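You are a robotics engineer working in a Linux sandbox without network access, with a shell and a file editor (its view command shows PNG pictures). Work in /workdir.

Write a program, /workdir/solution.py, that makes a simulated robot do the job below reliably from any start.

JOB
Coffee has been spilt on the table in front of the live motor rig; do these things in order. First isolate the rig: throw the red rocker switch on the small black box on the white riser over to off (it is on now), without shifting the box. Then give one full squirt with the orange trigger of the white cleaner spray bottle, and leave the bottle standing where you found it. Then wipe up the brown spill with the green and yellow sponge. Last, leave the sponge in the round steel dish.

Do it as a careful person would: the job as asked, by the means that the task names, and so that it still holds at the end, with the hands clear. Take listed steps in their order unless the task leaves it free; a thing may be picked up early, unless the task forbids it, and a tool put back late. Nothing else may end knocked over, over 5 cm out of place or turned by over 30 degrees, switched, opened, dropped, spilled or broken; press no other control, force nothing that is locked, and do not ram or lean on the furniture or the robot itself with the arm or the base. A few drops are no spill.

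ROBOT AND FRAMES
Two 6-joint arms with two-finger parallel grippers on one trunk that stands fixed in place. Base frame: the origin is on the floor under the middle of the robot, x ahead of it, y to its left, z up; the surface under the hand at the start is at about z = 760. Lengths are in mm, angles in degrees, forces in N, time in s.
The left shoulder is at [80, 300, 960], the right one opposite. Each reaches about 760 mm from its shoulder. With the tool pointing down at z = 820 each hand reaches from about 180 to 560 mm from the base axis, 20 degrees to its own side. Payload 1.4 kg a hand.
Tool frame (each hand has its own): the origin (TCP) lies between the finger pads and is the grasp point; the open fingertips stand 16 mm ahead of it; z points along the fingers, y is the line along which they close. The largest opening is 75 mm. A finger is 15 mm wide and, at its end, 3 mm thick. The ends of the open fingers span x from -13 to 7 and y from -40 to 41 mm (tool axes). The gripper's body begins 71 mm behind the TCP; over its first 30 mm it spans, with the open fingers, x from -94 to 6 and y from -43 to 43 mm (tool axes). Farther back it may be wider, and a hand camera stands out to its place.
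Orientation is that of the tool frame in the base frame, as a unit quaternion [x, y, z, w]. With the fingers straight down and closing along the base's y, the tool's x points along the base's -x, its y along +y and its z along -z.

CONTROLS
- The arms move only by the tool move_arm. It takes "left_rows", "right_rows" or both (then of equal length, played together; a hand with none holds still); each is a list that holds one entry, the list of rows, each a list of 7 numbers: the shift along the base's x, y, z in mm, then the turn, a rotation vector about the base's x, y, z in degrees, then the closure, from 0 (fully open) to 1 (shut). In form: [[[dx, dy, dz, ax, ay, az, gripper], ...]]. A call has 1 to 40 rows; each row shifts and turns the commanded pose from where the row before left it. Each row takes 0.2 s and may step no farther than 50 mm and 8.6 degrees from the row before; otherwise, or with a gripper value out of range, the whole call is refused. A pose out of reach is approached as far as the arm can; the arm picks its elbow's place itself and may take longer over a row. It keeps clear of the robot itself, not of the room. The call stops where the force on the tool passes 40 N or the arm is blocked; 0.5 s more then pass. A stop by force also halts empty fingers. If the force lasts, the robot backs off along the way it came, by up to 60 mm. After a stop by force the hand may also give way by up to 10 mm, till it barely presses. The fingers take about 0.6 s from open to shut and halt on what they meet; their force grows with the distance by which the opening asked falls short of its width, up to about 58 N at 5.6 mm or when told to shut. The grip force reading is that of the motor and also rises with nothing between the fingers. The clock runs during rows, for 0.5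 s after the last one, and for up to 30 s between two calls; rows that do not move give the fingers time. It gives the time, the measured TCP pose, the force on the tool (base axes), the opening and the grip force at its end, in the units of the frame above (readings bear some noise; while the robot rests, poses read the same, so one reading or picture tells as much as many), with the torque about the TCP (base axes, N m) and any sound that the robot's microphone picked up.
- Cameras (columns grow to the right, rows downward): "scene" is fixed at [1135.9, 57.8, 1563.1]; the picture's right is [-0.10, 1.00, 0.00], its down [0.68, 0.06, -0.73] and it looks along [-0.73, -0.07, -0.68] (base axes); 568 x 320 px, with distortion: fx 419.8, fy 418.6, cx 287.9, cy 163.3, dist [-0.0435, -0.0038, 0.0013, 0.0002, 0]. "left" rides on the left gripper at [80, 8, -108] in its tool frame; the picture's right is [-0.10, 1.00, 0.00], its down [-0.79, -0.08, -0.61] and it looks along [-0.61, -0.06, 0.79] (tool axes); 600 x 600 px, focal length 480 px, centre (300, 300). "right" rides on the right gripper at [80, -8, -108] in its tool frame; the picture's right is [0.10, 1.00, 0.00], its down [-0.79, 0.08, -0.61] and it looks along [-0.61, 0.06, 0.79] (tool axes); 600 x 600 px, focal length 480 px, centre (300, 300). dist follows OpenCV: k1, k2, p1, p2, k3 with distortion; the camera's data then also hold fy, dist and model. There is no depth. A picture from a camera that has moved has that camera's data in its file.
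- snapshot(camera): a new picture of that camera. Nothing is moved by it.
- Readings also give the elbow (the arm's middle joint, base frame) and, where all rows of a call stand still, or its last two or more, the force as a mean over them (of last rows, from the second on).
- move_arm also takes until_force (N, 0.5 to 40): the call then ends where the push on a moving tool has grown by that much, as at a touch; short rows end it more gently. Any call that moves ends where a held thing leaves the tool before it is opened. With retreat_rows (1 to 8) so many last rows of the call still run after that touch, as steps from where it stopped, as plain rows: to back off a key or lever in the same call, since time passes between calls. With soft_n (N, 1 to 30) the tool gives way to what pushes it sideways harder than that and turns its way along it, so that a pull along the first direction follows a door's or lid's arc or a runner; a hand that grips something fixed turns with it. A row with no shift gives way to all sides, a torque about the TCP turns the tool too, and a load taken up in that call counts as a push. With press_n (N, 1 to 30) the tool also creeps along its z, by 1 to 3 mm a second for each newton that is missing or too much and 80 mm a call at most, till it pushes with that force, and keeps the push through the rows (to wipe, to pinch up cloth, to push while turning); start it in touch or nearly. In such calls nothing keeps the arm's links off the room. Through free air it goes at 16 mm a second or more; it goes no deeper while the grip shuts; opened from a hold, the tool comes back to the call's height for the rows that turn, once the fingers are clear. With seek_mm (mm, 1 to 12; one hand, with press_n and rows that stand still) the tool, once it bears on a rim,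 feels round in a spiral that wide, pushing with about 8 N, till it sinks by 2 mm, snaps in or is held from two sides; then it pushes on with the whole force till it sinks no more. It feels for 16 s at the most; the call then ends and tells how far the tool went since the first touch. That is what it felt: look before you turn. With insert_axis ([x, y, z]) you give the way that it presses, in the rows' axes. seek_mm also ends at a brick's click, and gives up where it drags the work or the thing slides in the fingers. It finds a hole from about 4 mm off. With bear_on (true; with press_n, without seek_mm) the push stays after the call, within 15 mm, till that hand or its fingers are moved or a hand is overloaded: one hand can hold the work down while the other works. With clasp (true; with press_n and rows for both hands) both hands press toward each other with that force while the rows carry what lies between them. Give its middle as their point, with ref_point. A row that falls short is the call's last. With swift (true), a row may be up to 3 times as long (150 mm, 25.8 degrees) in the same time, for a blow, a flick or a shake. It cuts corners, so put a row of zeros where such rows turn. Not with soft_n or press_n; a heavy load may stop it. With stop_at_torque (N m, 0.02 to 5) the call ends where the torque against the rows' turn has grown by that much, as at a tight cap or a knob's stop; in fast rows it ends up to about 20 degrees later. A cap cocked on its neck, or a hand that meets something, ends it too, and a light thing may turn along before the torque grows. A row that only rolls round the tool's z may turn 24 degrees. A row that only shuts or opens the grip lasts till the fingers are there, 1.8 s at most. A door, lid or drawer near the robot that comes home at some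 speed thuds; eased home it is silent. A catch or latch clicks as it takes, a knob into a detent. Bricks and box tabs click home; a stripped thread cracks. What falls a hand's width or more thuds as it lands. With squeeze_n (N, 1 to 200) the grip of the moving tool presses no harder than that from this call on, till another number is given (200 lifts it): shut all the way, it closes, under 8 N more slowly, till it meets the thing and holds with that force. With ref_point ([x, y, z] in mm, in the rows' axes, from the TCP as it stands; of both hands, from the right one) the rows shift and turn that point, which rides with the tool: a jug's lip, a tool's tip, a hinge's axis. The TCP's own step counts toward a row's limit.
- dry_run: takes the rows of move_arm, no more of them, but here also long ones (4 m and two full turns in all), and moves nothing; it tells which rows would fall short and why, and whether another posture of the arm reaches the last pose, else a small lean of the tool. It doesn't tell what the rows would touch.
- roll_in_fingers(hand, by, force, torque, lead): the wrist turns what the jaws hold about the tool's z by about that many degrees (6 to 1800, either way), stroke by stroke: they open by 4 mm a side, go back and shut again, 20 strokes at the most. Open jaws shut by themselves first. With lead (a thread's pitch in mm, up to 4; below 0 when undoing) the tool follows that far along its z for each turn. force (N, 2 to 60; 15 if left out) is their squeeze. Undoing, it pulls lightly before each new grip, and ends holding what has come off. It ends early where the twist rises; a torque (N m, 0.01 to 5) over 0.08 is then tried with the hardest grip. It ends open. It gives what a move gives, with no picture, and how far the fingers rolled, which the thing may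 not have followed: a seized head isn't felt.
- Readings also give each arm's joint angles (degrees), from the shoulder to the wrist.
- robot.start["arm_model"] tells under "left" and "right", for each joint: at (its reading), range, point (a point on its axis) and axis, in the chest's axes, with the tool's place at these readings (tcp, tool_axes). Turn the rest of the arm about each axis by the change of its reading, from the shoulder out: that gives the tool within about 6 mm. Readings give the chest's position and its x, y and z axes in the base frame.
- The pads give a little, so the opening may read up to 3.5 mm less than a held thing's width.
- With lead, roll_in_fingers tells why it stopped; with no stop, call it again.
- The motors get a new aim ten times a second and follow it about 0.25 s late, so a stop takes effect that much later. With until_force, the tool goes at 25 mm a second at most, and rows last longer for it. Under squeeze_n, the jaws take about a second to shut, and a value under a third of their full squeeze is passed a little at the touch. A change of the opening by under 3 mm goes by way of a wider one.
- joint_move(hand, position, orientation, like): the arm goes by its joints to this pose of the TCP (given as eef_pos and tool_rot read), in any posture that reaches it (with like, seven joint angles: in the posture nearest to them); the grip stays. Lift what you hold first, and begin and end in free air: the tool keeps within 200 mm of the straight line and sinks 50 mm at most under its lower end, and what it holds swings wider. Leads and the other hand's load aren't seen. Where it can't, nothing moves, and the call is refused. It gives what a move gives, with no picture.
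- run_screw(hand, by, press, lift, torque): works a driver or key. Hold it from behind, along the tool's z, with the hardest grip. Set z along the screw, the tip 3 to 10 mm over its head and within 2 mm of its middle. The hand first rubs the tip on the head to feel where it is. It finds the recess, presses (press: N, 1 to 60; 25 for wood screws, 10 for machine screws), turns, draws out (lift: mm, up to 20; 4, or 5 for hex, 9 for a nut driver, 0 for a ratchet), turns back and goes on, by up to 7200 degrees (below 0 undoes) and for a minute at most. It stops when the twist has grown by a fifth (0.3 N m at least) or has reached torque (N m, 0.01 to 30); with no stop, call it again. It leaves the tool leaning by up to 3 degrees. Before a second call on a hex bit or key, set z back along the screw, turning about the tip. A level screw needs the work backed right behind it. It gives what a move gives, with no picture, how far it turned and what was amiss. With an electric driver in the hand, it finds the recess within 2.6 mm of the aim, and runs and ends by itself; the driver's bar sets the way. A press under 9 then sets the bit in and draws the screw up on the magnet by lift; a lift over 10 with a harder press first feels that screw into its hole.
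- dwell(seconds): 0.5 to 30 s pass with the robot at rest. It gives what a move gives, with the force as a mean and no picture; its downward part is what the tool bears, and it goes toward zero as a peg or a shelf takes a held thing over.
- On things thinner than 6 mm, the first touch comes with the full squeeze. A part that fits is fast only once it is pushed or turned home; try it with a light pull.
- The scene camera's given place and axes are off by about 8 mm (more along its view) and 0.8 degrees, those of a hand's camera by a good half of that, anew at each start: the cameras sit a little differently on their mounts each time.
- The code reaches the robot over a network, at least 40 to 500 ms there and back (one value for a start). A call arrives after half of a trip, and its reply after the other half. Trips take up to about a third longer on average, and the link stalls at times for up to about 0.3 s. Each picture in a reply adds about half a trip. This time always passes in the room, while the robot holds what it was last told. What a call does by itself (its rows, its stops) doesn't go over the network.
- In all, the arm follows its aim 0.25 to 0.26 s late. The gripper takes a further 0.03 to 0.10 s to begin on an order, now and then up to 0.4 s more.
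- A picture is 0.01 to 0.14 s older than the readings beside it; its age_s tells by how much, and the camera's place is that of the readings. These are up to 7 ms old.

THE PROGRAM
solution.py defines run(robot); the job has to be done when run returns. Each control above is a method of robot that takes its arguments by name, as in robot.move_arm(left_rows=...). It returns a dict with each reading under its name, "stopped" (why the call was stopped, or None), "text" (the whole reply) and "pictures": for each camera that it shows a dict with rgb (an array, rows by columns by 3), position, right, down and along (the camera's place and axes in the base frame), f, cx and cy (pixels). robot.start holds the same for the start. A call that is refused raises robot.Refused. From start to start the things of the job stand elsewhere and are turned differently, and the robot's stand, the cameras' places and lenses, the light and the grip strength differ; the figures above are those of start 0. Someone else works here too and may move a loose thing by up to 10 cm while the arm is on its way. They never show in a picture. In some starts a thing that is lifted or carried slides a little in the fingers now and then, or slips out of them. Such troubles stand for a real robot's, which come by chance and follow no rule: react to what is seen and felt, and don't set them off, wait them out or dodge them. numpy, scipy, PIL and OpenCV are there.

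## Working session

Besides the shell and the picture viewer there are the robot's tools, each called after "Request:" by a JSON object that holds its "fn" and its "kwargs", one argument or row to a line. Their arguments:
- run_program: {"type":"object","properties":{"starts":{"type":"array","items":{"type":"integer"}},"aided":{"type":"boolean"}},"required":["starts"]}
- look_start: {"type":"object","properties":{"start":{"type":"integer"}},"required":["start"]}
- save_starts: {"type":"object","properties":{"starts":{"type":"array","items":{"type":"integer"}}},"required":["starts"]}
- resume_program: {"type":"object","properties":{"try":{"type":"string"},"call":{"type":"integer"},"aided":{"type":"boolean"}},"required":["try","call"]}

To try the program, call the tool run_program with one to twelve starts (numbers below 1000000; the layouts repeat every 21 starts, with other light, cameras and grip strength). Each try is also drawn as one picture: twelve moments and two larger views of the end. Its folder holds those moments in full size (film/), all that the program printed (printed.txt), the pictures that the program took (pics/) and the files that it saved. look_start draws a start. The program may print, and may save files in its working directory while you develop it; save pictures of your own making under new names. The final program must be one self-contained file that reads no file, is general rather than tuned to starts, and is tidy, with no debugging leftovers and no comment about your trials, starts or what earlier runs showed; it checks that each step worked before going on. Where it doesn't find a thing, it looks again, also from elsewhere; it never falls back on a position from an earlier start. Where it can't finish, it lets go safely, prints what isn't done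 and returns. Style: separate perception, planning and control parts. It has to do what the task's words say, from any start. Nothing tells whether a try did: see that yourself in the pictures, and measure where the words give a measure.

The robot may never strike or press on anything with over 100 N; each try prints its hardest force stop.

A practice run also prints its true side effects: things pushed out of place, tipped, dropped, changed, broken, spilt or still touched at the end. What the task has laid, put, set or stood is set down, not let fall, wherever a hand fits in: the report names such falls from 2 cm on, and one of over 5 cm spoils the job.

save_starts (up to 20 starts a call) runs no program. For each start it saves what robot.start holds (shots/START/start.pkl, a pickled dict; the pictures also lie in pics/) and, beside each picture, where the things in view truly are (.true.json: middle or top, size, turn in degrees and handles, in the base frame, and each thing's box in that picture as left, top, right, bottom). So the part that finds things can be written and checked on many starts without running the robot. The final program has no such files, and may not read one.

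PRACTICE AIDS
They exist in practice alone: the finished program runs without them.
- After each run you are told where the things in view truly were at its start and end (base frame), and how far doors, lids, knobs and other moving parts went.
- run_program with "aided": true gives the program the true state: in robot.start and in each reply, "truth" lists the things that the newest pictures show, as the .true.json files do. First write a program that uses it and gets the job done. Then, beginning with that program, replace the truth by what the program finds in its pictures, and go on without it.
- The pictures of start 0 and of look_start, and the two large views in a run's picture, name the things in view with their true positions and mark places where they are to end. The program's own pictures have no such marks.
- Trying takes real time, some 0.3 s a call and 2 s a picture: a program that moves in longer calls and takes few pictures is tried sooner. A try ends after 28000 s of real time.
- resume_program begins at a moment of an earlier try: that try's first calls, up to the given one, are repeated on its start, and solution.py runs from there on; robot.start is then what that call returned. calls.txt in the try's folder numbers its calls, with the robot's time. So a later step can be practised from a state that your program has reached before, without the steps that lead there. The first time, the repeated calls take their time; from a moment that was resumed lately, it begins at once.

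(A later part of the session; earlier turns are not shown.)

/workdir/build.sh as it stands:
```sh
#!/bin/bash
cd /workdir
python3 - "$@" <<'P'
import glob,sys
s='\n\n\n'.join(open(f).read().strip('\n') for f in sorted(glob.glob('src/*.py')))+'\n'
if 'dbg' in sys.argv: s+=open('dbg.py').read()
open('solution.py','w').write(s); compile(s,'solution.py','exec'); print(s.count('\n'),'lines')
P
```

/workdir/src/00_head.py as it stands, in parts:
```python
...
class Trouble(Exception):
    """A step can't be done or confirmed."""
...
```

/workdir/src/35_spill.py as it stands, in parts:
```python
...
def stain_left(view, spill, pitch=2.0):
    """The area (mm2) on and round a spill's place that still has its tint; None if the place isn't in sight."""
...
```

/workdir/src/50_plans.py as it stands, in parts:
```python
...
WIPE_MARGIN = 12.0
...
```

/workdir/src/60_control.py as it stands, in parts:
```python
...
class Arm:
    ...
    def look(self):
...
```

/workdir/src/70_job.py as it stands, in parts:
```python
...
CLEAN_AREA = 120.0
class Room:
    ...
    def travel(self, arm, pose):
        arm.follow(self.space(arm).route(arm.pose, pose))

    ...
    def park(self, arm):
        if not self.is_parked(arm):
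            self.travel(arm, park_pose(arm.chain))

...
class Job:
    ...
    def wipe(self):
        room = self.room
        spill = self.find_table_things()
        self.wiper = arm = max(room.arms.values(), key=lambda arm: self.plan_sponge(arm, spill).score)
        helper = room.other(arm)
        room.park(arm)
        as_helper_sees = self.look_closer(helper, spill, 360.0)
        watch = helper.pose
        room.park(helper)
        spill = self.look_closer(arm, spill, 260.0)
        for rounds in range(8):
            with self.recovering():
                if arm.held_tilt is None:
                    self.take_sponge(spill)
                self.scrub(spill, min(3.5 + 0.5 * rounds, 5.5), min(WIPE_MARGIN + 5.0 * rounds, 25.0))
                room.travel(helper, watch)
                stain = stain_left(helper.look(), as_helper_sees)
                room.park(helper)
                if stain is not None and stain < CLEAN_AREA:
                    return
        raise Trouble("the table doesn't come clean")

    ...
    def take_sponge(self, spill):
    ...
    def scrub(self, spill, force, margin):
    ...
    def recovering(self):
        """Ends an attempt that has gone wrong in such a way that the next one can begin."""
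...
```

```bash
cd /workdir && cat src/30_things.py dbg.py rep.sh
```

```text
# ======================================================================================
# Perception: the things of the job
# ======================================================================================

def colour_peaks(view, colour, count=12):
    """Pixels at the middles of the thickest patches of a colour."""
    mask = (view.colours.match[colour] * view.clear > 0.5).astype(np.uint8)
    depth = cv2.GaussianBlur(cv2.distanceTransform(mask, cv2.DIST_L2, 5), (0, 0), 1.5)
    peaks = []
    while len(peaks) < count and depth.max() > 1.5:
        row, column = np.unravel_index(np.argmax(depth), depth.shape)
        thickness = depth[row, column]
        _, labels = cv2.connectedComponents((depth > 0.7 * thickness).astype(np.uint8))
        rows, columns = np.nonzero(labels == labels[row, column])
        peaks.append([columns.mean(), rows.mean()])
        depth[cv2.dilate((labels == labels[row, column]).astype(np.uint8), None, iterations=int(thickness) + 1) > 0] = 0
    return np.reshape(peaks, (-1, 2))


def along_rays(view, pixels, low, high):
    """Points on the rays through these pixels that lie between two levels and near the robot."""
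    points = (view.eye + view.rays(pixels)[:, None] * np.geomspace(70.0, 900.0, 60)[:, None]).reshape(-1, 3)
    return points[(points[:, 2] > low) & (points[:, 2] < high) & (np.hypot(points[:, 0], points[:, 1]) < WORK_RADIUS)]


def best_states(view, places, yaws, probes, count=3):
    """Of all these places at all these yaws, the few distinct ones at which the probes fit best.

    A probe is (points in the thing's frame, colour, 1 if it must show there or -1 if it must not).
    """
    states, scores = [], []
    for yaw in yaws if len(places) else ():
        score = 0.0
        for points, colour, wanted in probes:
            spots = places[:, None] + np.asarray(points, float) @ turn(UP * yaw).T
            pixels = view.project(spots.reshape(-1, 3)).reshape(len(places), -1, 2)
            shown = (2.0 * view.sample(view.colours.match[colour], pixels) - 1.0) * view.sample(view.clear, pixels)
            score += wanted * shown.mean(axis=1) / len(probes)
        states.append(np.c_[places, np.full(len(places), yaw)])
        scores.append(score)
    if not states:
        return []
    states, scores, chosen = np.vstack(states), np.concatenate(scores), []
    while len(chosen) < count and scores.max() > 0.35:
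        chosen.append(states[np.argmax(scores)])
        scores[np.linalg.norm(states - chosen[-1], axis=1) < 30.0] = -1.0
    return chosen


def grid(*ranges):
    return np.array(list(product(*ranges)), float)


class Switch:
    """The rocker on its box. State: the pivot, the yaw of the box's length, and the angle by which
    the rocker's end in that direction is raised."""
    name = "switch"
    level = None
    period = 180.0
    spread = (30.0, 30.0, 30.0, 15.0, 12.0)
    least_support, sure_support, sure_whole = 0.4, 0.68, 0.85
    rocker = rounded_slab(26.9, 14.7, 1.4, -0.2, 5.0)
    box = np.vstack([rounded_slab(70.0, 32.0, 4.7, -18.3, -3.5), rounded_slab(66.0, 28.0, 2.7, -20.3, -1.5)])
    probes = [(grid((-10, -5, 0, 5, 10), (-4, 4), (0,)), "red", 1),
              (grid((-19, 19), (-4, 4), (-5,)), "red", -1),
              (grid((-30, -21, 21, 30), (-11, 11), (-10, -18)), "black", 1),
              (grid((-48, 48), (-14, 0, 14), (-24,)), "black", -1)]

    def parts(self, state):
        return [(placed(self.rocker @ turn(-Y_AXIS * state[4]).T, state), "red"), (placed(self.box, state), "black")]

    def guesses(self, view):
        places = along_rays(view, colour_peaks(view, "red"), TABLE_Z + 50.0, TABLE_Z + 200.0)
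        return [np.r_[state - [0, 0, 3.0, 0], 0.0] for state in best_states(view, places, range(0, 180, 12), self.probes)]


class Bottle:
    """The orange parts of the spray head. State: the middle of the collar, and the nozzle's yaw."""
    name = "bottle"
    level = TABLE_Z + 219.0
    period = 360.0
    spread = (30.0, 30.0, 6.0, 20.0)
    least_support, sure_support, sure_whole = 0.4, 0.58, 0.7
    pieces = (disc(16.6, -8.5, 8.5), bar((35.7, 27.8), (43.9, 2.6), 7.4, 13.7),
              bar((43.9, 2.6), (41.5, -16.7), 5.5, 13.7), bar((46.0, 41.5), (57.6, 41.5), 15.0, 15.0))
    probes = [(grid((-11, 0, 11), (0,), (-4, 4)), "orange", 1),
              ([(39, 0, 18), (41, 0, 11), (43.5, 0, 3), (43, 0, -5), (42, 0, -12)], "orange", 1),
              (grid((50, 55), (0,), (38, 45)), "orange", 1),
              ([(-24, 0, 0), (27, 0, 0), (0, 0, -26), (0, 0, 32), (20, 0, 42), (58, 0, 0), (68, 0, 42)], "orange", -1)]

    def parts(self, state):
        return [(placed(piece, state), "orange") for piece in self.pieces]

    def guesses(self, view):
        places = along_rays(view, colour_peaks(view, "orange"), self.level - 45.0, self.level + 45.0)
        return best_states(view, places, range(0, 360, 10), self.probes)


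class Sponge:
    """The sponge's green top. State: its middle, and the yaw of its length."""
    name = "sponge"
    length, width, height = 92.5, 62.0, 32.0
    level = TABLE_Z + height
    period = 180.0
    spread = (30.0, 30.0, 6.0, 20.0)
    least_support, sure_support, sure_whole = 0.55, 0.75, 0.5
    top = rounded_slab(length, width, 8.3, -4.0, 0.0)
    probes = [(grid((-37, -18, 0, 18, 37), (-23, 0, 23), (0,)), "green", 1),
              (np.vstack([grid((-55, 55), (-22, 0, 22), (0,)), grid((-36, 0, 36), (-40, 40), (0,))]), "green", -1)]

    def parts(self, state):
        return [(placed(self.top, state), "green")]

    def guesses(self, view):
        places = along_rays(view, colour_peaks(view, "green", 3), self.level - 40.0, self.level + 40.0)
        places = (places[:, None] + grid(range(-24, 25, 8), range(-24, 25, 8), (0,))).reshape(-1, 3)
        return best_states(view, places, range(0, 180, 10), self.probes, 2)


class Dish:
    """The dish's rim and the ring at the foot of its wall. State: the rim's middle, and an idle yaw."""
    name = "dish"
    radius, height, depth = 75.0, 42.0, 28.0
    level = TABLE_Z + height
    period = 1.0
    spread = (30.0, 30.0, 6.0, 1.0)
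    least_support, sure_support, sure_whole = 0.6, 0.78, 0.25
    rings = ((radius, 0.0), (64.5, -30.8))

    def parts(self, state):
        return [(placed(disc(radius, z, z), state), "steel") for radius, z in self.rings]

    def guesses(self, view, pitch=2.0):
        """Looks for a ring of edges on plain ground, in the picture as it would show from straight above."""
        xs, ys = np.arange(100.0, WORK_RADIUS, pitch), np.arange(-WORK_RADIUS, WORK_RADIUS, pitch)
        spots = np.stack([*np.meshgrid(xs, ys), np.full((len(ys), len(xs)), self.level)], axis=-1)
        pixels = view.project(spots.reshape(-1, 3)).reshape(len(ys), len(xs), 2)
        colours = view.colours
        gaudy = np.maximum(ramp(np.abs(colours.warmth), 0.25, 0.4), colours.match["green"])
        usable = cv2.erode(view.sample(view.clear * (1.0 - gaudy), pixels), np.ones((3, 3), np.uint8)) > 0.9
        usable &= np.linalg.norm(spots - view.eye, axis=2) < 3.0 * (view.eye[2] - self.level)
        shade = view.sample(cv2.GaussianBlur(colours.strength["steel"], (0, 0), 1.0), pixels)
        slope = cv2.Sobel(shade, cv2.CV_32F, 1, 0) + 1j * cv2.Sobel(shade, cv2.CV_32F, 0, 1)
        edges = usable * slope ** 2 / (np.abs(slope) ** 2 + 15.0 ** 2)
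        busy = np.maximum(np.abs(edges), view.sample(view.clear * np.maximum(gaudy, colours.match["black"]), pixels))

        span = np.arange(-60, 61) * pitch
        offset = span[None, :] + 1j * span[:, None]
        around = (np.abs(offset) > 1.25 * self.radius) & (np.abs(offset) < 1.6 * self.radius)
        middle = np.abs(offset) < 0.3 * self.radius
        clutter = fftconvolve(busy, around / around.sum() + 0.5 * middle / middle.sum(), "same")
        radii, scores = self.radius * np.arange(0.83, 1.15, 0.035), []
        for radius in radii:
            ring = np.exp(-0.5 * ((np.abs(offset) - radius) / 2.0) ** 2)
            ring = ring * np.exp(-2j * np.angle(offset)) / ring.sum()
            in_sight = np.maximum(fftconvolve(usable, np.abs(ring), "same"), 0.3)
            scores.append(fftconvolve(edges, ring, "same").real / np.sqrt(in_sight) - 0.5 * clutter)
        scores, chosen = np.array(scores), []
        while len(chosen) < 6 and scores.max() > 0.15:
            k, row, column = np.unravel_index(np.argmax(scores), scores.shape)
            chosen += [np.r_[view.eye + (spots[row, column] - view.eye) * radius / radii[k] - UP * z, 0.0]
                       for radius, z in self.rings]
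            scores[:, np.linalg.norm(spots - spots[row, column], axis=2) < 12.0] = 0.0
        return chosen


SWITCH, BOTTLE, SPONGE, DISH = Switch(), Bottle(), Sponge(), Dish()


class Tracker:
    """Follows one thing from view to view, and notices if it has been moved in between."""

    def __init__(self, thing):
        self.thing = thing
        self.sightings = []
        self.unchanged = True

    @property
    def latest(self):
        return self.sightings[-1] if self.sightings else None

    @property
    def state(self):
        return self.latest.state if self.sightings else None

    def forget_views(self):
        """The thing has been handled, so the views so far tell no more than where to look for it."""
        self.unchanged = False

    def update(self, view):
        """Takes in a new view, and tells whether that shows the thing."""
        seen = self._best_fit(view)
        if seen is None:
            return False
        older = [other for other in self.sightings[-3:] if self.unchanged and other.view.mount is view.mount]
        if older:
            state, lean, strain = adjust(self.thing, seen, older, rounds=4)
            if strain < 30.0:
                seen.state, seen.lean = state, lean
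            else:
                older = []
        view.lean = seen.lean
        self.sightings, self.unchanged = older + [seen], True
        return True

    def _best_fit(self, view):
        """Where the thing was last, a weaker fit will do than elsewhere."""
        last = self.latest
        starts = self.thing.guesses(view)
        if last is not None:
            for state in starts:
                state[3] = last.state[3] + wrap(state[3] - last.state[3], self.thing.period)
            starts.append(last.state)
        best, best_rank = None, 0.0
        for seen in (fit_shape(self.thing, state, view) for state in starts):
            near = last is not None and self._agree(seen, last)
            sure = seen.support >= self.thing.sure_support and seen.whole >= self.thing.sure_whole
            rank = seen.support + 0.1 * near
            if (sure or near and seen.support >= self.thing.least_support) and rank > best_rank:
                best, best_rank = seen, rank
        return best

    def _agree(self, seen, last):
        """Whether two sightings differ by no more than the way between their views accounts for."""
        way = np.linalg.norm(seen.view.eye - last.view.eye)
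        return (np.linalg.norm(seen.state[:3] - last.state[:3]) < 20.0 + 0.15 * way
                and abs(wrap(seen.state[3] - last.state[3], self.thing.period)) < 14.0 + 0.02 * way)


def lies_in_dish(sponge, dish):
    """Whether two sightings in one view show the sponge down in the dish."""
    tcp = dish.view.tcp
    place = tcp + turn(dish.lean) @ turn(sponge.lean).T @ (sponge.state[:3] - tcp)
    over_floor = place[2] - SPONGE.height - (dish.state[2] - DISH.depth)
    return flat_distance(place, dish.state) < 22.0 and -20.0 < over_floor < 14.0


# ---- development logging (not part of the final program) ----
import pickle as _pickle, traceback as _tb, time as _time
np.set_printoptions(precision=1, suppress=True, linewidth=200)
_MOVES=[]; _LOG=[]; _T={}; _WAS={}; _OUT=open('trace.txt','w')
def _p(*a): print(*a,file=_OUT); _OUT.flush()
class _Spy:
    def __init__(s,r): s.r=r; s.start=r.start; s.Refused=r.Refused; s.n=0
    def _note(s,rep,kind,kw):
        s.n+=1; _LOG.append((kind,rep))
        for t in rep.get('truth',[]): _T[t['name']]=t
    def move_arm(s,**kw):
        h='left' if 'left_rows' in kw else 'right'; rows=np.array(kw[h+'_rows'][0])
        who='<'.join(f.name for f in [f for f in _tb.extract_stack()[::-1] if f.name not in ('move_arm','_call','send','follow','run','<module>')][:2])
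        try: rep=s.r.move_arm(**kw)
        except s.Refused as e: _p('REFUSED',who,e); raise
        s._note(rep,'move',kw); _MOVES.append((s.n,h,who,rows,{k:v for k,v in rep.items() if k not in('pictures','truth')}))
        extra={k:v for k,v in rep.items() if not k.startswith(('left_','right_','chest','left j','right j')) and k not in('t','text','truth','pictures') and v is not None}
        tr=''
        for n,t in _T.items():
            if n in ('red motor switch','kitchen cleaner spray trigger','kitchen cleaner spray','sponge','steel parts dish','black switch box'):
                now=t['now'] if 'now' in t else [int(x) for x in t['centre']]+([int(t['yaw'])] if 'yaw' in t else [])
                if _WAS.get(n,now)!=now: tr+=f" {n.split()[-1]}={now}".replace(', ',',')
                _WAS[n]=now
        _p(f"{s.n} t{rep['t']:.0f} {h[0]} {who} n{len(rows)} d{rows[:,:3].sum(0)} -> {np.array(rep[h+'_eef_pos'])} F{np.array(rep[h+'_wrist_force']).round()} gap {rep[h+'_finger_gap']}/{rep[h+'_grip_force']}{tr}",extra or '')
        return rep
    def snapshot(s,**kw):
        rep=s.r.snapshot(**kw); s._note(rep,'snap',kw); _p(f"{s.n} snap {kw['camera']} #{sum(k=='snap' for k,_ in _LOG)}"); return rep
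    def __getattr__(s,k): return getattr(s.r,k)
_upd=Tracker.update
def _update(self,view):
    ok=_upd(self,view); n={'switch':'red motor switch','bottle':'kitchen cleaner spray','sponge':'sponge','dish':'steel parts dish'}[self.thing.name]
    r=self.sightings[-1] if ok else None
    _p('   ',self.thing.name,*((r.state,f'sup {r.support:.2f} whole {r.whole:.2f} n{len(self.sightings)} lean',r.lean) if ok else ('NOT SEEN',)),*(('true',_T[n]['centre'],_T[n].get('now',_T[n].get('yaw',''))) if n in _T else ()))
    return ok
Tracker.update=_update
_VIEWS=[]; _look=Arm.look
def _lk(self):
    v=_look(self); _VIEWS.append((self.side,_LOG[-1][1]['pictures'][self.side],self._read_pose(),(self.mount.place,self.mount.axes),self.gap,self.held_tilt,self.lean.copy(),dict(_T))); return v
Arm.look=_lk
_sl=stain_left
def stain_left(*a):
    r=_sl(*a); _p('    stain',r); return r
_li=lies_in_dish
def lies_in_dish(sponge,dish):
    tcp=dish.view.tcp; _p('    sponge-dish',tcp + turn(dish.lean) @ turn(sponge.lean).T @ (sponge.state[:3] - tcp)-dish.state[:3]); return _li(sponge,dish)
_ci=Room.close_in
def _cl(self,thing,mp,arms,n):
    def mp2(arm):
        p=mp(arm); _p('    plan',thing.name,p.side,f'score {p.score:.2f} tilt {p.tilt}'); return p
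    return _ci(self,thing,mp2,arms,n)
Room.close_in=_cl
_lg=Job.let_go
def _lg2(self):
    _p('!! let_go',_tb.format_exc().strip().split('\n')[-1]); _lg(self)
Job.let_go=_lg2
_fs=Job.find_sponge_again
def _fs2(self):
    _p('!! slipped'); _fs(self)
Job.find_sponge_again=_fs2
_run=run
def run(robot):
    try: _run(_Spy(robot))
    except Exception: _p(_tb.format_exc()); print(_tb.format_exc()[-600:])
    finally: _pickle.dump(_VIEWS,open('views.pkl','wb')); _pickle.dump(({k:v for k,v in robot.start.items() if k!='pictures'},_MOVES),open('moves.pkl','wb'))
#!/bin/bash
# rep.sh RUN : the notable lines of each trace
for d in /workdir/runs/$1*; do echo "== $(basename $d): $(grep -c . $d/trace.txt) lines; stain $(grep 'stain' $d/trace.txt | awk '{printf "%s ",$2}') grips $(grep 'grip<take_sponge' $d/trace.txt | grep -o 'gap [0-9.]*' | awk '{printf "%s ",$2}') trig $(grep 'grip<squirt' $d/trace.txt | grep -o 'gap [0-9.]*' | awk '{printf "%s ",$2}') $(grep 'sponge-dish' $d/trace.txt|tr -s ' ')"
grep -E '!!|REFUSED|out of reach|stopped|Error|thud' $d/trace.txt | cut -c1-${2:-200}; done
```

```bash
cd /workdir && python3 - <<'P'
p='src/70_job.py'; s=open(p).read()
old=s[s.index("        for rounds in range(8):"):s.index('        raise Trouble("the table doesn\'t come clean")')]
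new='''        clean_looks = 0
        for rounds in range(9):
            with self.recovering():
                if arm.held_tilt is None:
                    self.take_sponge(spill)
                self.scrub(spill, min(3.5 + 0.5 * rounds, 5.5), min(WIPE_MARGIN + 5.0 * rounds, 25.0))
                room.travel(helper, watch)
                stain = stain_left(helper.look(), as_helper_sees)
                room.park(helper)
                clean_looks += stain is not None and stain < CLEAN_AREA
            # One more round after the table first looks clean takes up the film that is too thin to see.
            if clean_looks == 2:
                return
'''
s=s.replace(old,new); open(p,'w').write(s)
P
./build.sh dbg; cat src/40_reach.py
```

```text
1697 lines


# ======================================================================================
# Planning: what the arms can reach, and what is in their way
# ======================================================================================

FINGERS_DOWN = np.diag([-1.0, 1.0, -1.0])
# Joint stiffness in N mm per radian, from the shoulder to the wrist.
STIFFNESS = np.array([80.0, 80.0, 80.0, 10.0, 10.0, 10.0]) * 1000.0
# Balls (x, y, z, radius) that cover the gripper's body and its camera, in the tool frame.
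HAND_BALLS = np.array([*[(x, y, -92.0, 24.0) for x in (-72.0, -44.0, -16.0) for y in (-24.0, 24.0)],
                       (-44.0, 0.0, -125.0, 36.0), (30.0, 0.0, -118.0, 22.0), (84.0, 0.0, -114.0, 32.0)])
# Balls that cover one finger, with y counted outward from its pad.
FINGER_BALLS = np.array([(0.0, 1.0, 10.0, 6.0), (-8.0, 2.0, -10.0, 12.0), (-8.0, 4.0, -40.0, 15.0),
                         (-30.0, 4.0, -42.0, 15.0)])


@dataclass
class Pose:
    place: np.ndarray
    rot: np.ndarray

    def shifted(self, shift):
        return Pose(self.place + shift, self.rot)

    def point(self, in_tool):
        return self.place + np.asarray(in_tool, float) @ self.rot.T

    def on(self, state):
        """This pose, given in a thing's own frame, in the room."""
        return Pose(placed(self.place, state), turn(UP * state[3]) @ self.rot)

    def toward(self, other, share):
        return Pose(self.place + share * (other.place - self.place),
                    turn(share * rotvec_of(other.rot @ self.rot.T)) @ self.rot)

    def steps_to(self, other, shift, swing):
        """The number of steps of at most this shift and swing that lead to the other pose."""
        return int(np.ceil(max(np.linalg.norm(other.place - self.place) / shift,
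                               np.linalg.norm(rotvec_of(other.rot @ self.rot.T)) / swing, 1.0)))


def facing(yaw, tilt, cant=0.0):
    """Fingers tilted from straight down toward this yaw, and canted sideways; they close across the yaw."""
    return turn(UP * yaw) @ turn(X_AXIS * cant) @ turn(-Y_AXIS * tilt) @ FINGERS_DOWN


class Chain:
    """One arm's kinematics, worked for many postures at once."""

    def __init__(self, start, side):
        self.side = side
        model = start["arm_model"][side]
        self.live = [k for k, axis in enumerate(model["axis"]) if np.linalg.norm(axis) > 0.5]
        chest, origin = np.array(start["chest axes"], float), np.array(start["chest position"], float)
        self.at = np.array(model["at"], float)[self.live]
        self.low, self.high = np.array(model["range"], float)[self.live].T
        self.points = np.array(model["point"], float)[self.live] @ chest + origin
        axes = np.array(model["axis"], float)[self.live] @ chest
        self.axes = axes / np.linalg.norm(axes, axis=1, keepdims=True)
        self.tcp = np.array(model["tcp"], float) @ chest + origin
        self.rot = Rotation.from_matrix((np.array(model["tool_axes"], float) @ chest).T).as_matrix()
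        self.shoulder = self.points[0]

    def bearing(self, place):
        return yaw_of(np.asarray(place)[:3] - self.shoulder)

    def forward(self, angles):
        """The tool's places and turns, and the joints' points and axes, at these postures."""
        rot, shift = np.tile(np.eye(3), (len(angles), 1, 1)), np.zeros((len(angles), 3))
        points, axes = [], []
        for point, axis, change in zip(self.points, self.axes, (angles - self.at).T):
            points.append(rot @ point + shift)
            axes.append(rot @ axis)
            rot = rot @ Rotation.from_rotvec(np.outer(change, axis), degrees=True).as_matrix()
            shift = points[-1] - rot @ point
        return rot @ self.tcp + shift, rot @ self.rot, np.stack(points, axis=1), np.stack(axes, axis=1)

    def solve(self, poses):
        """Postures for these poses, and the degrees each keeps from the joints' limits (below 0: out of reach)."""
        places, rots = np.array([pose.place for pose in poses]), np.array([pose.rot for pose in poses])
        angles = np.tile(self.at, (len(poses), 1))
        for _ in range(40):
            place, rot, points, axes = self.forward(angles)
            miss = np.c_[places - place, 200.0 * Rotation.from_matrix(rots @ rot.transpose(0, 2, 1)).as_rotvec()]
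            slope = np.concatenate([np.cross(axes, place[:, None] - points), 200.0 * axes], axis=2)
            normal = slope @ slope.transpose(0, 2, 1) + 200.0 * np.eye(len(self.at))
            change = np.degrees(np.linalg.solve(normal, slope @ miss[:, :, None])[:, :, 0])
            change /= np.maximum(np.abs(change).max(axis=1, keepdims=True) / 15.0, 1.0)
            angles = np.clip(angles + change, self.low, self.high)
        spare = np.minimum(angles - self.low, self.high - angles).min(axis=1)
        # With the elbow nearly straight, small moves of the tool set the arm swaying.
        spare = np.minimum(spare, 0.5 * (angles[:, 2] - 24.0))
        miss = np.linalg.norm(miss, axis=1)
        return angles, np.where(miss < 1.0, spare, np.minimum(spare, 0.0) - miss)

    def give(self, pose):
        """How many mm the soft joints let the tool give way for each N on it (a matrix)."""
        place, _, points, axes = self.forward(self.solve([pose])[0])
        slope = np.cross(axes[0], place - points[0])
        return slope.T @ (slope / STIFFNESS[:, None])

    def balls(self, angles, gap):
        """Middles (posture, ball, xyz) and radii of balls that cover the forearm and the hand."""
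        place, rot, points, _ = self.forward(angles)
        hand = np.vstack([HAND_BALLS, *[np.c_[on_finger(FINGER_BALLS[:, :3], sign, gap), FINGER_BALLS[:, 3]]
                                        for sign in (-1, 1)]])
        forearm = [points[:, 2] + share * (points[:, 3] - points[:, 2]) for share in np.linspace(0.2, 1.0, 6)]
        links = np.stack([*forearm, points[:, 4], (points[:, 3] + points[:, 5]) / 2], axis=1)
        middles = np.concatenate([links, place[:, None] + hand[:, :3] @ rot.transpose(0, 2, 1)], axis=1)
        return middles, np.r_[np.full(links.shape[1], 38.0), hand[:, 3]]

    def outline(self, posture):
        """The room that the robot's own guard keeps free round this arm."""
        middles, radii = self.balls(posture[None], FULL_GAP)
        return Balls(middles[0], radii + 55.0)


@dataclass
class Block:
    """An upright slab with rounded corners, which the arms keep off."""
    middle: np.ndarray
    yaw: float
    length: float
    width: float
    radius: float
    bottom: float
    top: float

    def distance(self, points):
        local = (points - self.middle) @ turn(UP * self.yaw)
        beyond = np.abs(local[..., :2]) - [self.length / 2 - self.radius, self.width / 2 - self.radius]
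        beside = np.linalg.norm(np.maximum(beyond, 0.0), axis=-1) + np.minimum(beyond.max(axis=-1), 0.0) - self.radius
        above = np.maximum(points[..., 2] - self.top, self.bottom - points[..., 2])
        outside = np.hypot(np.maximum(beside, 0.0), np.maximum(above, 0.0))
        return outside + np.minimum(np.maximum(beside, above), 0.0)


@dataclass
class Balls:
    """The other arm, as something to keep off."""
    middles: np.ndarray
    radii: np.ndarray

    def distance(self, points):
        return (cdist(points.reshape(-1, 3), self.middles) - self.radii).min(axis=1).reshape(points.shape[:-1])


def rig_block(switch, front, top):
    """Part of what the switch box stands on or before, from `front` mm behind the box and up to `top` mm over it."""
    place = switch[:3]
    away = yaw_of(place) + wrap(switch[3] + 90.0 - yaw_of(place), 180.0)
    middle = place + (front + 200.0) * heading(away) - 90.0 * heading(away + 90.0)
    return Block(middle, away, 400.0, 600.0, 0.0, TABLE_Z, place[2] + top)


def blocks_of(thing, state):
    """The room that a thing takes up; that of the switch takes in the riser."""
    place, yaw = state[:3], state[3]
    if thing is BOTTLE:
        return [Block(place, yaw, 111.0, 58.0, 25.0, TABLE_Z, TABLE_Z + 150.0),
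                Block(place, yaw, 66.0, 44.0, 22.0, TABLE_Z, TABLE_Z + 185.0),
                Block(place + 9.0 * heading(yaw), yaw, 100.0, 34.0, 10.0, thing.level - 20.0, thing.level + 52.0)]
    if thing is SWITCH:
        return [Block(place, yaw, 70.0, 32.0, 4.0, TABLE_Z, place[2] + 6.0), rig_block(state, -50.0, -20.0)]
    if thing is DISH:
        return [Block(place, 0.0, 2 * thing.radius, 2 * thing.radius, thing.radius, TABLE_Z, thing.level)]
    return [Block(place, yaw, thing.length, thing.width, 8.0, TABLE_Z, thing.level)]


def trunk_blocks(chains):
    """The robot's own trunk, the bar that its arms stand on, and their shoulders."""
    return [Block(np.zeros(3), 0.0, 180.0, 600.0, 0.0, 0.0, 1020.0),
            Block(np.zeros(3), 0.0, 274.0, 760.0, 0.0, 0.0, 855.0),
            *[Block(chain.shoulder, 0.0, 120.0, 120.0, 60.0, 0.0, 1020.0) for chain in chains]]


@dataclass
class Space:
    """One arm, with its tool's lean, among the things in its way. `load` lists balls of what it holds."""
    chain: Chain
    lean: np.ndarray
    blocks: list
    gap: float = FULL_GAP
    load: np.ndarray = field(default_factory=lambda: np.zeros((0, 4)))

    def margins(self, poses):
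        """For each pose, the degrees left to the joints' limits and the mm left to the nearest block."""
        upright = turn(-self.lean)
        angles, spare = self.chain.solve([Pose(pose.place, upright @ pose.rot) for pose in poses])
        middles, radii = self.chain.balls(angles, self.gap)
        middles = np.concatenate([middles, np.array([pose.point(self.load[:, :3]) for pose in poses])], axis=1)
        radii = np.r_[radii, self.load[:, 3]]
        return spare, np.min([(block.distance(middles) - radii).min(axis=1) for block in self.blocks], axis=0)

    def least_margins(self, plans):
        """The least of both margins over each plan, which is a list of poses."""
        starts = np.cumsum([0] + [len(plan) for plan in plans[:-1]])
        return [np.minimum.reduceat(each, starts) for each in self.margins([pose for plan in plans for pose in plan])]

    def ease(self, plans):
        """For each plan: 1 if it has reach and room to spare, below 0 if it lacks either."""
        spare, room = self.least_margins(plans)
        return np.minimum(np.minimum(spare / 14.0, room / 35.0), 1.0)

    def route(self, start, goal):
        """Poses that lead to the goal: straight, or drawn up and back where something is in the way."""
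        def aside(pose, up, back):
            return pose.shifted(up * UP - back * heading(self.chain.bearing(pose.place)))

        def room_along(routes):
            spare, room = self.least_margins(
                [[a.toward(b, share) for a, b in zip([start] + route, route)
                  for share in np.linspace(0.0, 1.0, a.steps_to(b, 30.0, 12.0) + 1)[1:]] for route in routes])
            return np.minimum(room, enough) + 5.0 * np.minimum(spare, 0.0)

        enough = min(28.0, *self.margins([start, goal])[1]) - 2.0
        if room_along([[goal]])[0] >= enough:
            return [goal]
        routes, costs = [[goal]], [0.0]
        for up, back in product((0.0, 50.0, 110.0), (-50.0, 0.0, 70.0, 150.0)):
            for vias in ([start.toward(goal, 0.5)], [start], [goal], [start, goal]):
                routes.append([aside(via, up, back) for via in vias] + [goal])
                costs.append(2.0 + len(vias) + (up + abs(back)) / 50.0)
        room = room_along(routes)
        best = int(np.argmax(room - costs))
        if room[best] < min(enough, 0.0) - 5.0:
            raise Blocked("there is no clear way for the arm")
        return routes[best]
```

Request:
{"fn": "run_program", "kwargs": {
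  "starts": [106,107,108,109,110,112,113,114],
  "aided": true
}}

```text
start 106: the program ran to its end; ended at 334 s after 191 calls; force stops 0; side effects: none; picture: runs/020_start106/film.png
truly, at the start (base frame, mm): red motor switch middle [638.0, -60.0, 878.0], turned to 12.0 degrees (shut -12.0, open 12.0); kitchen cleaner spray trigger middle [500.0, -201.0, 985.0], turned to -0.0 degrees (shut 0.0, open 20.0); sponge middle [323.0, 134.0, 776.0]; steel parts dish middle [393.0, 315.0, 781.0], turned 179.0 degrees; kitchen cleaner spray middle [500.0, -237.0, 895.0], turned -90.0 degrees; left sprung contact middle [589.0, 527.0, 785.0], slid to -0.0 (shut 0.0, open 2.0); orange cell tester middle [620.0, 500.0, 775.0], turned -90.0 degrees; test button middle [632.0, 500.0, 790.0], slid to -0.0 (shut 0.0, open 2.0); marker pen middle [700.0, 410.0, 769.0], turned -10.0 degrees; red battery lead middle [693.0, 100.0, 880.0]; red supply lead middle [650.0, -200.0, 861.0]; black test lead middle [669.0, -293.0, 871.0]; white sensor cable middle [711.0, -347.0, 872.0]; black switch box middle [638.0, -60.0, 865.0], turned -90.0 degrees; black crocodile clip middle [717.0, -245.0, 886.0], turned -90.0 degrees; red crocodile clip middle [759.0, 72.0, 963.0], turned -85.0 degrees
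truly, at the end (base frame, mm): red motor switch middle [638.0, -60.0, 878.0], turned to -12.0 degrees (shut -12.0, open 12.0); kitchen cleaner spray trigger middle [493.0, -204.0, 985.0], turned to -0.0 degrees (shut 0.0, open 20.0); sponge middle [400.0, 315.0, 790.0]; steel parts dish middle [393.0, 315.0, 781.0], turned 179.0 degrees; kitchen cleaner spray middle [498.0, -241.0, 895.0], turned -83.0 degrees; left sprung contact middle [589.0, 527.0, 785.0], slid to -0.0 (shut 0.0, open 2.0)
truly, parts that move: red motor switch turns from -12 (shut) to 12 (open) degrees: 12 at the start, -12 to 12 on the way, -12 at the end; kitchen cleaner spray trigger turns from 0 (shut) to 20 (open) degrees: -0 at the start, -0 to 20 on the way, -0 at the end; left sprung contact slides from 0 (shut) to 2 (open) mm: -0 at the start, -0 to -0 on the way, -0 at the end; test button slides from 0 (shut) to 2 (open) mm: -0 at the start, -0 to -0 on the way, -0 at the end; yellow pointer turns from 0 (shut) to 140 (open) degrees: 97 at the start, 97 to 97 on the way, 97 at the end; right sprung contact slides from 0 (shut) to 2 (open) mm: -0 at the start, -0 to -0 on the way, -0 at the end
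Done: the rig is off, one squirt is given, the spill is wiped up and the sponge lies in the dish.

start 107: the program ran to its end; ended at 363 s after 206 calls; force stops 0; side effects: none; picture: runs/020_start107/film.png
truly, at the start (base frame, mm): red motor switch middle [638.0, -60.0, 878.0], turned to 12.0 degrees (shut -12.0, open 12.0); kitchen cleaner spray trigger middle [500.0, -201.0, 985.0], turned to -0.0 degrees (shut 0.0, open 20.0); sponge middle [312.0, 116.0, 776.0]; steel parts dish middle [578.0, 277.0, 781.0], turned -172.0 degrees; kitchen cleaner spray middle [500.0, -237.0, 895.0], turned -90.0 degrees; orange cell tester middle [620.0, 500.0, 775.0], turned -90.0 degrees; test button middle [632.0, 500.0, 790.0], slid to -0.0 (shut 0.0, open 2.0); marker pen middle [700.0, 410.0, 769.0], turned -10.0 degrees; red battery lead middle [693.0, 100.0, 880.0]; red supply lead middle [650.0, -200.0, 861.0]; black test lead middle [669.0, -293.0, 871.0]; white sensor cable middle [711.0, -347.0, 872.0]; black switch box middle [638.0, -60.0, 865.0], turned -90.0 degrees; red crocodile clip middle [759.0, 72.0, 963.0], turned -85.0 degrees; yellow battery cell middle [790.0, 461.0, 771.0], turned 0.0 degrees; yellow pointer middle [737.0, -190.0, 901.0], turned to 97.0 degrees (shut 0.0, open 140.0)
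truly, at the end (base frame, mm): red motor switch middle [638.0, -60.0, 878.0], turned to -12.0 degrees (shut -12.0, open 12.0); kitchen cleaner spray trigger middle [496.0, -204.0, 985.0], turned to -0.0 degrees (shut 0.0, open 20.0); sponge middle [584.0, 277.0, 790.0]; steel parts dish middle [578.0, 277.0, 781.0], turned -172.0 degrees; kitchen cleaner spray middle [499.0, -241.0, 895.0], turned -85.0 degrees
truly, parts that move: red motor switch turns from -12 (shut) to 12 (open) degrees: 12 at the start, -12 to 12 on the way, -12 at the end; kitchen cleaner spray trigger turns from 0 (shut) to 20 (open) degrees: -0 at the start, -0 to 20 on the way, -0 at the end; test button slides from 0 (shut) to 2 (open) mm: -0 at the start, -0 to -0 on the way, -0 at the end; yellow pointer turns from 0 (shut) to 140 (open) degrees: 97 at the start, 97 to 97 on the way, 97 at the end
Done: the rig is off, one squirt is given, the spill is wiped up and the sponge lies in the dish.

start 108: the program ran to its end; ended at 296 s after 210 calls; force stops 0; side effects: none; picture: runs/020_start108/film.png
truly, at the start (base frame, mm): red motor switch middle [638.0, -10.0, 878.0], turned to 12.0 degrees (shut -12.0, open 12.0); kitchen cleaner spray trigger middle [500.0, -151.0, 985.0], turned to -0.0 degrees (shut 0.0, open 20.0); sponge middle [409.0, 190.0, 776.0]; steel parts dish middle [480.0, 383.0, 781.0], turned 81.0 degrees; kitchen cleaner spray middle [500.0, -187.0, 895.0], turned -90.0 degrees; black test lead middle [669.0, -243.0, 871.0]; red supply lead middle [650.0, -150.0, 861.0]; red battery lead middle [693.0, 150.0, 880.0]; orange cell tester middle [620.0, 550.0, 775.0], turned -90.0 degrees; test button middle [632.0, 550.0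, 790.0], slid to -0.0 (shut 0.0, open 2.0); marker pen middle [700.0, 460.0, 769.0], turned -10.0 degrees; black switch box middle [638.0, -10.0, 865.0], turned -90.0 degrees; red crocodile clip middle [759.0, 122.0, 963.0], turned -85.0 degrees; white paper sheet middle [789.0, -130.0, 868.0], its own corners [[687.0, 21.0, 866.0], [681.0, -276.0, 864.0], [891.0, -281.0, 868.0], [897.0, 16.0, 868.0]], 100% lying open; lead battery middle [793.0, 119.0, 908.0], turned -85.0 degrees; black battery lead middle [751.0, -27.0, 895.0]
truly, at the end (base frame, mm): red motor switch middle [638.0, -10.0, 878.0], turned to -12.0 degrees (shut -12.0, open 12.0); kitchen cleaner spray trigger middle [495.0, -152.0, 985.0], turned to -0.0 degrees (shut 0.0, open 20.0); sponge middle [485.0, 383.0, 790.0]; steel parts dish middle [480.0, 383.0, 781.0], turned 81.0 degrees; kitchen cleaner spray middle [498.0, -189.0, 895.0], turned -85.0 degrees; right sprung contact middle [589.0, 523.0, 785.0], slid to -0.0 (shut 0.0, open 2.0)
truly, parts that move: red motor switch turns from -12 (shut) to 12 (open) degrees: 12 at the start, -12 to 12 on the way, -12 at the end; kitchen cleaner spray trigger turns from 0 (shut) to 20 (open) degrees: -0 at the start, -0 to 20 on the way, -0 at the end; test button slides from 0 (shut) to 2 (open) mm: -0 at the start, -0 to -0 on the way, -0 at the end; yellow pointer turns from 0 (shut) to 140 (open) degrees: 97 at the start, 97 to 97 on the way, 97 at the end; left sprung contact slides from 0 (shut) to 2 (open) mm: -0 at the start, -0 to -0 on the way, -0 at the end; right sprung contact slides from 0 (shut) to 2 (open) mm: -0 at the start, -0 to -0 on the way, -0 at the end
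Done: the rig is off, one squirt is given, the spill is wiped up and the sponge lies in the dish.

start 109: the program ran to its end; ended at 286 s after 204 calls; force stops 0; side effects: none; picture: runs/020_start109/film.png
truly, at the start (base frame, mm): red motor switch middle [638.0, -60.0, 878.0], turned to 12.0 degrees (shut -12.0, open 12.0); kitchen cleaner spray trigger middle [500.0, -201.0, 985.0], turned to -0.0 degrees (shut 0.0, open 20.0); sponge middle [362.0, 144.0, 776.0]; steel parts dish middle [440.0, 339.0, 781.0], turned 36.0 degrees; kitchen cleaner spray middle [500.0, -237.0, 895.0], turned -90.0 degrees; orange cell tester middle [620.0, 500.0, 775.0], turned -90.0 degrees; red battery lead middle [693.0, 100.0, 880.0]; red supply lead middle [650.0, -200.0, 861.0]; black test lead middle [669.0, -293.0, 871.0]; white sensor cable middle [711.0, -347.0, 872.0]; black switch box middle [638.0, -60.0, 865.0], turned -90.0 degrees; black crocodile clip middle [717.0, -245.0, 886.0], turned -90.0 degrees; red crocodile clip middle [759.0, 72.0, 963.0], turned -85.0 degrees; yellow pointer middle [737.0, -190.0, 901.0], turned to 97.0 degrees (shut 0.0, open 140.0); black crocodile clip middle [746.0, -221.0, 893.0], turned -90.0 degrees; grey computer mouse middle [645.0, -567.0, 777.0], turned -90.0 degrees
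truly, at the end (base frame, mm): red motor switch middle [638.0, -60.0, 878.0], turned to -12.0 degrees (shut -12.0, open 12.0); kitchen cleaner spray trigger middle [493.0, -206.0, 985.0], turned to -0.0 degrees (shut 0.0, open 20.0); sponge middle [447.0, 341.0, 790.0]; steel parts dish middle [440.0, 339.0, 781.0], turned 36.0 degrees; kitchen cleaner spray middle [498.0, -242.0, 895.0], turned -82.0 degrees; left sprung contact middle [589.0, 527.0, 785.0], slid to -0.0 (shut 0.0, open 2.0)
truly, parts that move: red motor switch turns from -12 (shut) to 12 (open) degrees: 12 at the start, -12 to 12 on the way, -12 at the end; kitchen cleaner spray trigger turns from 0 (shut) to 20 (open) degrees: -0 at the start, -0 to 20 on the way, -0 at the end; yellow pointer turns from 0 (shut) to 140 (open) degrees: 97 at the start, 97 to 97 on the way, 97 at the end; test button slides from 0 (shut) to 2 (open) mm: -0 at the start, -0 to -0 on the way, -0 at the end; right sprung contact slides from 0 (shut) to 2 (open) mm: -0 at the start, -0 to -0 on the way, -0 at the end; left sprung contact slides from 0 (shut) to 2 (open) mm: -0 at the start, -0 to -0 on the way, -0 at the end
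Done: the rig is off, one squirt is given, the spill is wiped up and the sponge lies in the dish.

start 110: the program ran to its end; ended at 303 s after 207 calls; force stops 0; side effects: none; picture: runs/020_start110/film.png
truly, at the start (base frame, mm): red motor switch middle [638.0, -60.0, 878.0], turned to 12.0 degrees (shut -12.0, open 12.0); kitchen cleaner spray trigger middle [500.0, -201.0, 985.0], turned to -0.0 degrees (shut 0.0, open 20.0); sponge middle [377.0, 127.0, 776.0]; steel parts dish middle [349.0, 331.0, 781.0], turned -132.0 degrees; kitchen cleaner spray middle [500.0, -237.0, 895.0], turned -90.0 degrees; orange cell tester middle [620.0, 500.0, 775.0], turned -90.0 degrees; marker pen middle [700.0, 410.0, 769.0], turned -10.0 degrees; red battery lead middle [693.0, 100.0, 880.0]; red supply lead middle [650.0, -200.0, 861.0]; black test lead middle [669.0, -293.0, 871.0]; white sensor cable middle [711.0, -347.0, 872.0]; black switch box middle [638.0, -60.0, 865.0], turned -90.0 degrees; black crocodile clip middle [717.0, -245.0, 886.0], turned -90.0 degrees; red crocodile clip middle [759.0, 72.0, 963.0], turned -85.0 degrees; yellow battery cell middle [790.0, 461.0, 771.0], turned 0.0 degrees; yellow pointer middle [737.0, -190.0, 901.0], turned to 97.0 degrees (shut 0.0, open 140.0)
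truly, at the end (base frame, mm): red motor switch middle [638.0, -60.0, 878.0], turned to -12.0 degrees (shut -12.0, open 12.0); kitchen cleaner spray trigger middle [496.0, -205.0, 985.0], turned to -0.0 degrees (shut 0.0, open 20.0); sponge middle [355.0, 332.0, 790.0]; steel parts dish middle [349.0, 331.0, 781.0], turned -132.0 degrees; kitchen cleaner spray middle [499.0, -241.0, 895.0], turned -84.0 degrees
truly, parts that move: red motor switch turns from -12 (shut) to 12 (open) degrees: 12 at the start, -12 to 12 on the way, -12 at the end; kitchen cleaner spray trigger turns from 0 (shut) to 20 (open) degrees: -0 at the start, -0 to 20 on the way, -0 at the end; yellow pointer turns from 0 (shut) to 140 (open) degrees: 97 at the start, 97 to 97 on the way, 97 at the end; left sprung contact slides from 0 (shut) to 2 (open) mm: -0 at the start, -0 to -0 on the way, -0 at the end
Done: the rig is off, one squirt is given, the spill is wiped up and the sponge lies in the dish.

start 112: the program ran to its end; ended at 337 s after 189 calls; force stops 0; side effects: none; picture: runs/020_start112/film.png
truly, at the start (base frame, mm): red motor switch middle [638.0, -60.0, 878.0], turned to 12.0 degrees (shut -12.0, open 12.0); kitchen cleaner spray trigger middle [500.0, -201.0, 985.0], turned to -0.0 degrees (shut 0.0, open 20.0); sponge middle [318.0, 231.0, 776.0]; steel parts dish middle [539.0, 209.0, 781.0], turned -63.0 degrees; kitchen cleaner spray middle [500.0, -237.0, 895.0], turned -90.0 degrees; orange cell tester middle [620.0, 500.0, 775.0], turned -90.0 degrees; test button middle [632.0, 500.0, 790.0], slid to -0.0 (shut 0.0, open 2.0); marker pen middle [700.0, 410.0, 769.0], turned -10.0 degrees; red battery lead middle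 [693.0, 100.0, 880.0]; red supply lead middle [650.0, -200.0, 861.0]; black test lead middle [669.0, -293.0, 871.0]; white sensor cable middle [711.0, -347.0, 872.0]; black switch box middle [638.0, -60.0, 865.0], turned -90.0 degrees; black crocodile clip middle [717.0, -245.0, 886.0], turned -90.0 degrees; red crocodile clip middle [759.0, 72.0, 963.0], turned -85.0 degrees; yellow pointer middle [737.0, -190.0, 901.0], turned to 97.0 degrees (shut 0.0, open 140.0)
truly, at the end (base frame, mm): red motor switch middle [638.0, -60.0, 878.0], turned to -12.0 degrees (shut -12.0, open 12.0); kitchen cleaner spray trigger middle [493.0, -204.0, 985.0], turned to -0.0 degrees (shut 0.0, open 20.0); sponge middle [545.0, 210.0, 790.0]; steel parts dish middle [539.0, 209.0, 781.0], turned -63.0 degrees; kitchen cleaner spray middle [498.0, -240.0, 895.0], turned -83.0 degrees
truly, parts that move: red motor switch turns from -12 (shut) to 12 (open) degrees: 12 at the start, -12 to 12 on the way, -12 at the end; kitchen cleaner spray trigger turns from 0 (shut) to 20 (open) degrees: -0 at the start, -0 to 20 on the way, -0 at the end; test button slides from 0 (shut) to 2 (open) mm: -0 at the start, -0 to -0 on the way, -0 at the end; yellow pointer turns from 0 (shut) to 140 (open) degrees: 97 at the start, 97 to 97 on the way, 97 at the end; left sprung contact slides from 0 (shut) to 2 (open) mm: -0 at the start, -0 to -0 on the way, -0 at the end
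Done: the rig is off, one squirt is given, the spill is wiped up and the sponge lies in the dish.

start 113: the program ran to its end; ended at 316 s after 189 calls; force stops 0; side effects: none; picture: runs/020_start113/film.png
truly, at the start (base frame, mm): red motor switch middle [688.0, -10.0, 878.0], turned to 12.0 degrees (shut -12.0, open 12.0); kitchen cleaner spray trigger middle [550.0, -151.0, 985.0], turned to -0.0 degrees (shut 0.0, open 20.0); sponge middle [360.0, 180.0, 776.0]; steel parts dish middle [407.0, 335.0, 781.0], turned -5.0 degrees; kitchen cleaner spray middle [550.0, -187.0, 895.0], turned -90.0 degrees; black test lead middle [719.0, -243.0, 871.0]; red supply lead middle [700.0, -150.0, 861.0]; white sensor cable middle [761.0, -297.0, 872.0]; red battery lead middle [743.0, 150.0, 880.0]; left sprung contact middle [639.0, 577.0, 785.0], slid to -0.0 (shut 0.0, open 2.0); grey computer mouse middle [695.0, -517.0, 777.0], turned -90.0 degrees; black crocodile clip middle [767.0, -195.0, 886.0], turned -90.0 degrees; orange cell tester middle [670.0, 550.0, 775.0], turned -90.0 degrees; test button middle [682.0, 550.0, 790.0], slid to -0.0 (shut 0.0, open 2.0); marker pen middle [750.0, 460.0, 769.0], turned -10.0 degrees; black switch box middle [688.0, -10.0, 865.0], turned -90.0 degrees
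truly, at the end (base frame, mm): red motor switch middle [688.0, -10.0, 878.0], turned to -12.0 degrees (shut -12.0, open 12.0); kitchen cleaner spray trigger middle [542.0, -155.0, 985.0], turned to -0.0 degrees (shut 0.0, open 20.0); sponge middle [415.0, 336.0, 790.0]; steel parts dish middle [407.0, 335.0, 781.0], turned -5.0 degrees; kitchen cleaner spray middle [547.0, -191.0, 895.0], turned -82.0 degrees
truly, parts that move: red motor switch turns from -12 (shut) to 12 (open) degrees: 12 at the start, -12 to 12 on the way, -12 at the end; kitchen cleaner spray trigger turns from 0 (shut) to 20 (open) degrees: -0 at the start, -0 to 20 on the way, -0 at the end; left sprung contact slides from 0 (shut) to 2 (open) mm: -0 at the start, -0 to -0 on the way, -0 at the end; test button slides from 0 (shut) to 2 (open) mm: -0 at the start, -0 to -0 on the way, -0 at the end; yellow pointer turns from 0 (shut) to 140 (open) degrees: 97 at the start, 97 to 97 on the way, 97 at the end; right sprung contact slides from 0 (shut) to 2 (open) mm: -0 at the start, -0 to -0 on the way, -0 at the end
Done: the rig is off, one squirt is given, the spill is wiped up and the sponge lies in the dish.

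start 114: the program ran to its end; ended at 290 s after 185 calls; force stops 0; side effects: none; picture: runs/020_start114/film.png
truly, at the start (base frame, mm): red motor switch middle [688.0, -60.0, 878.0], turned to 12.0 degrees (shut -12.0, open 12.0); kitchen cleaner spray trigger middle [550.0, -201.0, 985.0], turned to -0.0 degrees (shut 0.0, open 20.0); sponge middle [363.0, 185.0, 776.0]; steel parts dish middle [529.0, 287.0, 781.0], turned 0.0 degrees; kitchen cleaner spray middle [550.0, -237.0, 895.0], turned -90.0 degrees; red supply lead middle [700.0, -200.0, 861.0]; black test lead middle [719.0, -293.0, 871.0]; orange cell tester middle [670.0, 500.0, 775.0], turned -90.0 degrees; test button middle [682.0, 500.0, 790.0], slid to -0.0 (shut 0.0, open 2.0); black switch box middle [688.0, -60.0, 865.0], turned -90.0 degrees; marker pen middle [750.0, 410.0, 769.0], turned -10.0 degrees; red battery lead middle [743.0, 100.0, 880.0]
truly, at the end (base frame, mm): red motor switch middle [688.0, -60.0, 878.0], turned to -12.0 degrees (shut -12.0, open 12.0); kitchen cleaner spray trigger middle [543.0, -205.0, 985.0], turned to -0.0 degrees (shut 0.0, open 20.0); sponge middle [537.0, 288.0, 790.0]; steel parts dish middle [529.0, 287.0, 781.0], turned 0.0 degrees; kitchen cleaner spray middle [548.0, -241.0, 895.0], turned -82.0 degrees
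truly, parts that move: red motor switch turns from -12 (shut) to 12 (open) degrees: 12 at the start, -12 to 12 on the way, -12 at the end; kitchen cleaner spray trigger turns from 0 (shut) to 20 (open) degrees: -0 at the start, -0 to 20 on the way, -0 at the end; test button slides from 0 (shut) to 2 (open) mm: -0 at the start, -0 to -0 on the way, -0 at the end; yellow pointer turns from 0 (shut) to 140 (open) degrees: 97 at the start, 97 to 97 on the way, 97 at the end; long rod turns from 0 (shut) to 97 (open) degrees: 97 at the start, 97 to 97 on the way, 97 at the end; right sprung contact slides from 0 (shut) to 2 (open) mm: -0 at the start, -0 to -0 on the way, -0 at the end
Done: the rig is off, one squirt is given, the spill is wiped up and the sponge lies in the dish.
```

```bash
cd /workdir && ./rep.sh 020
```

```text
== 020_start106: 222 lines; stain 348.0 0.0 0.0  grips 40.1  trig 51.5 75.0   sponge-dish [ 0.2 -0.5 8.8]
== 020_start107: 239 lines; stain 144.0 0.0 0.0  grips 38.4  trig 51.5 74.6   sponge-dish [-2.1 -0.1 9.5]
== 020_start108: 250 lines; stain 1280.0 0.0 0.0  grips 39.5  trig 52.5 74.2   sponge-dish [-3.7 -0.6 9.1]
== 020_start109: 238 lines; stain 1272.0 0.0 0.0  grips 39.3  trig 52.6 74.9   sponge-dish [-1.5 1.3 9.2]
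== 020_start110: 243 lines; stain 356.0 0.0 0.0  grips 37.6  trig 52.5 75.0   sponge-dish [0.5 0.3 9.8]
== 020_start112: 225 lines; stain 0.0 0.0  grips 38.9  trig 51.9 74.8   sponge-dish [0.9 2. 8.2]
== 020_start113: 228 lines; stain 0.0 0.0  grips 39.5  trig 52.0 74.9   sponge-dish [-0.2 0.6 9.2]
== 020_start114: 216 lines; stain 8.0 0.0  grips 39.4  trig 52.5 74.6   sponge-dish [-1.2 2.5 9.5]
```

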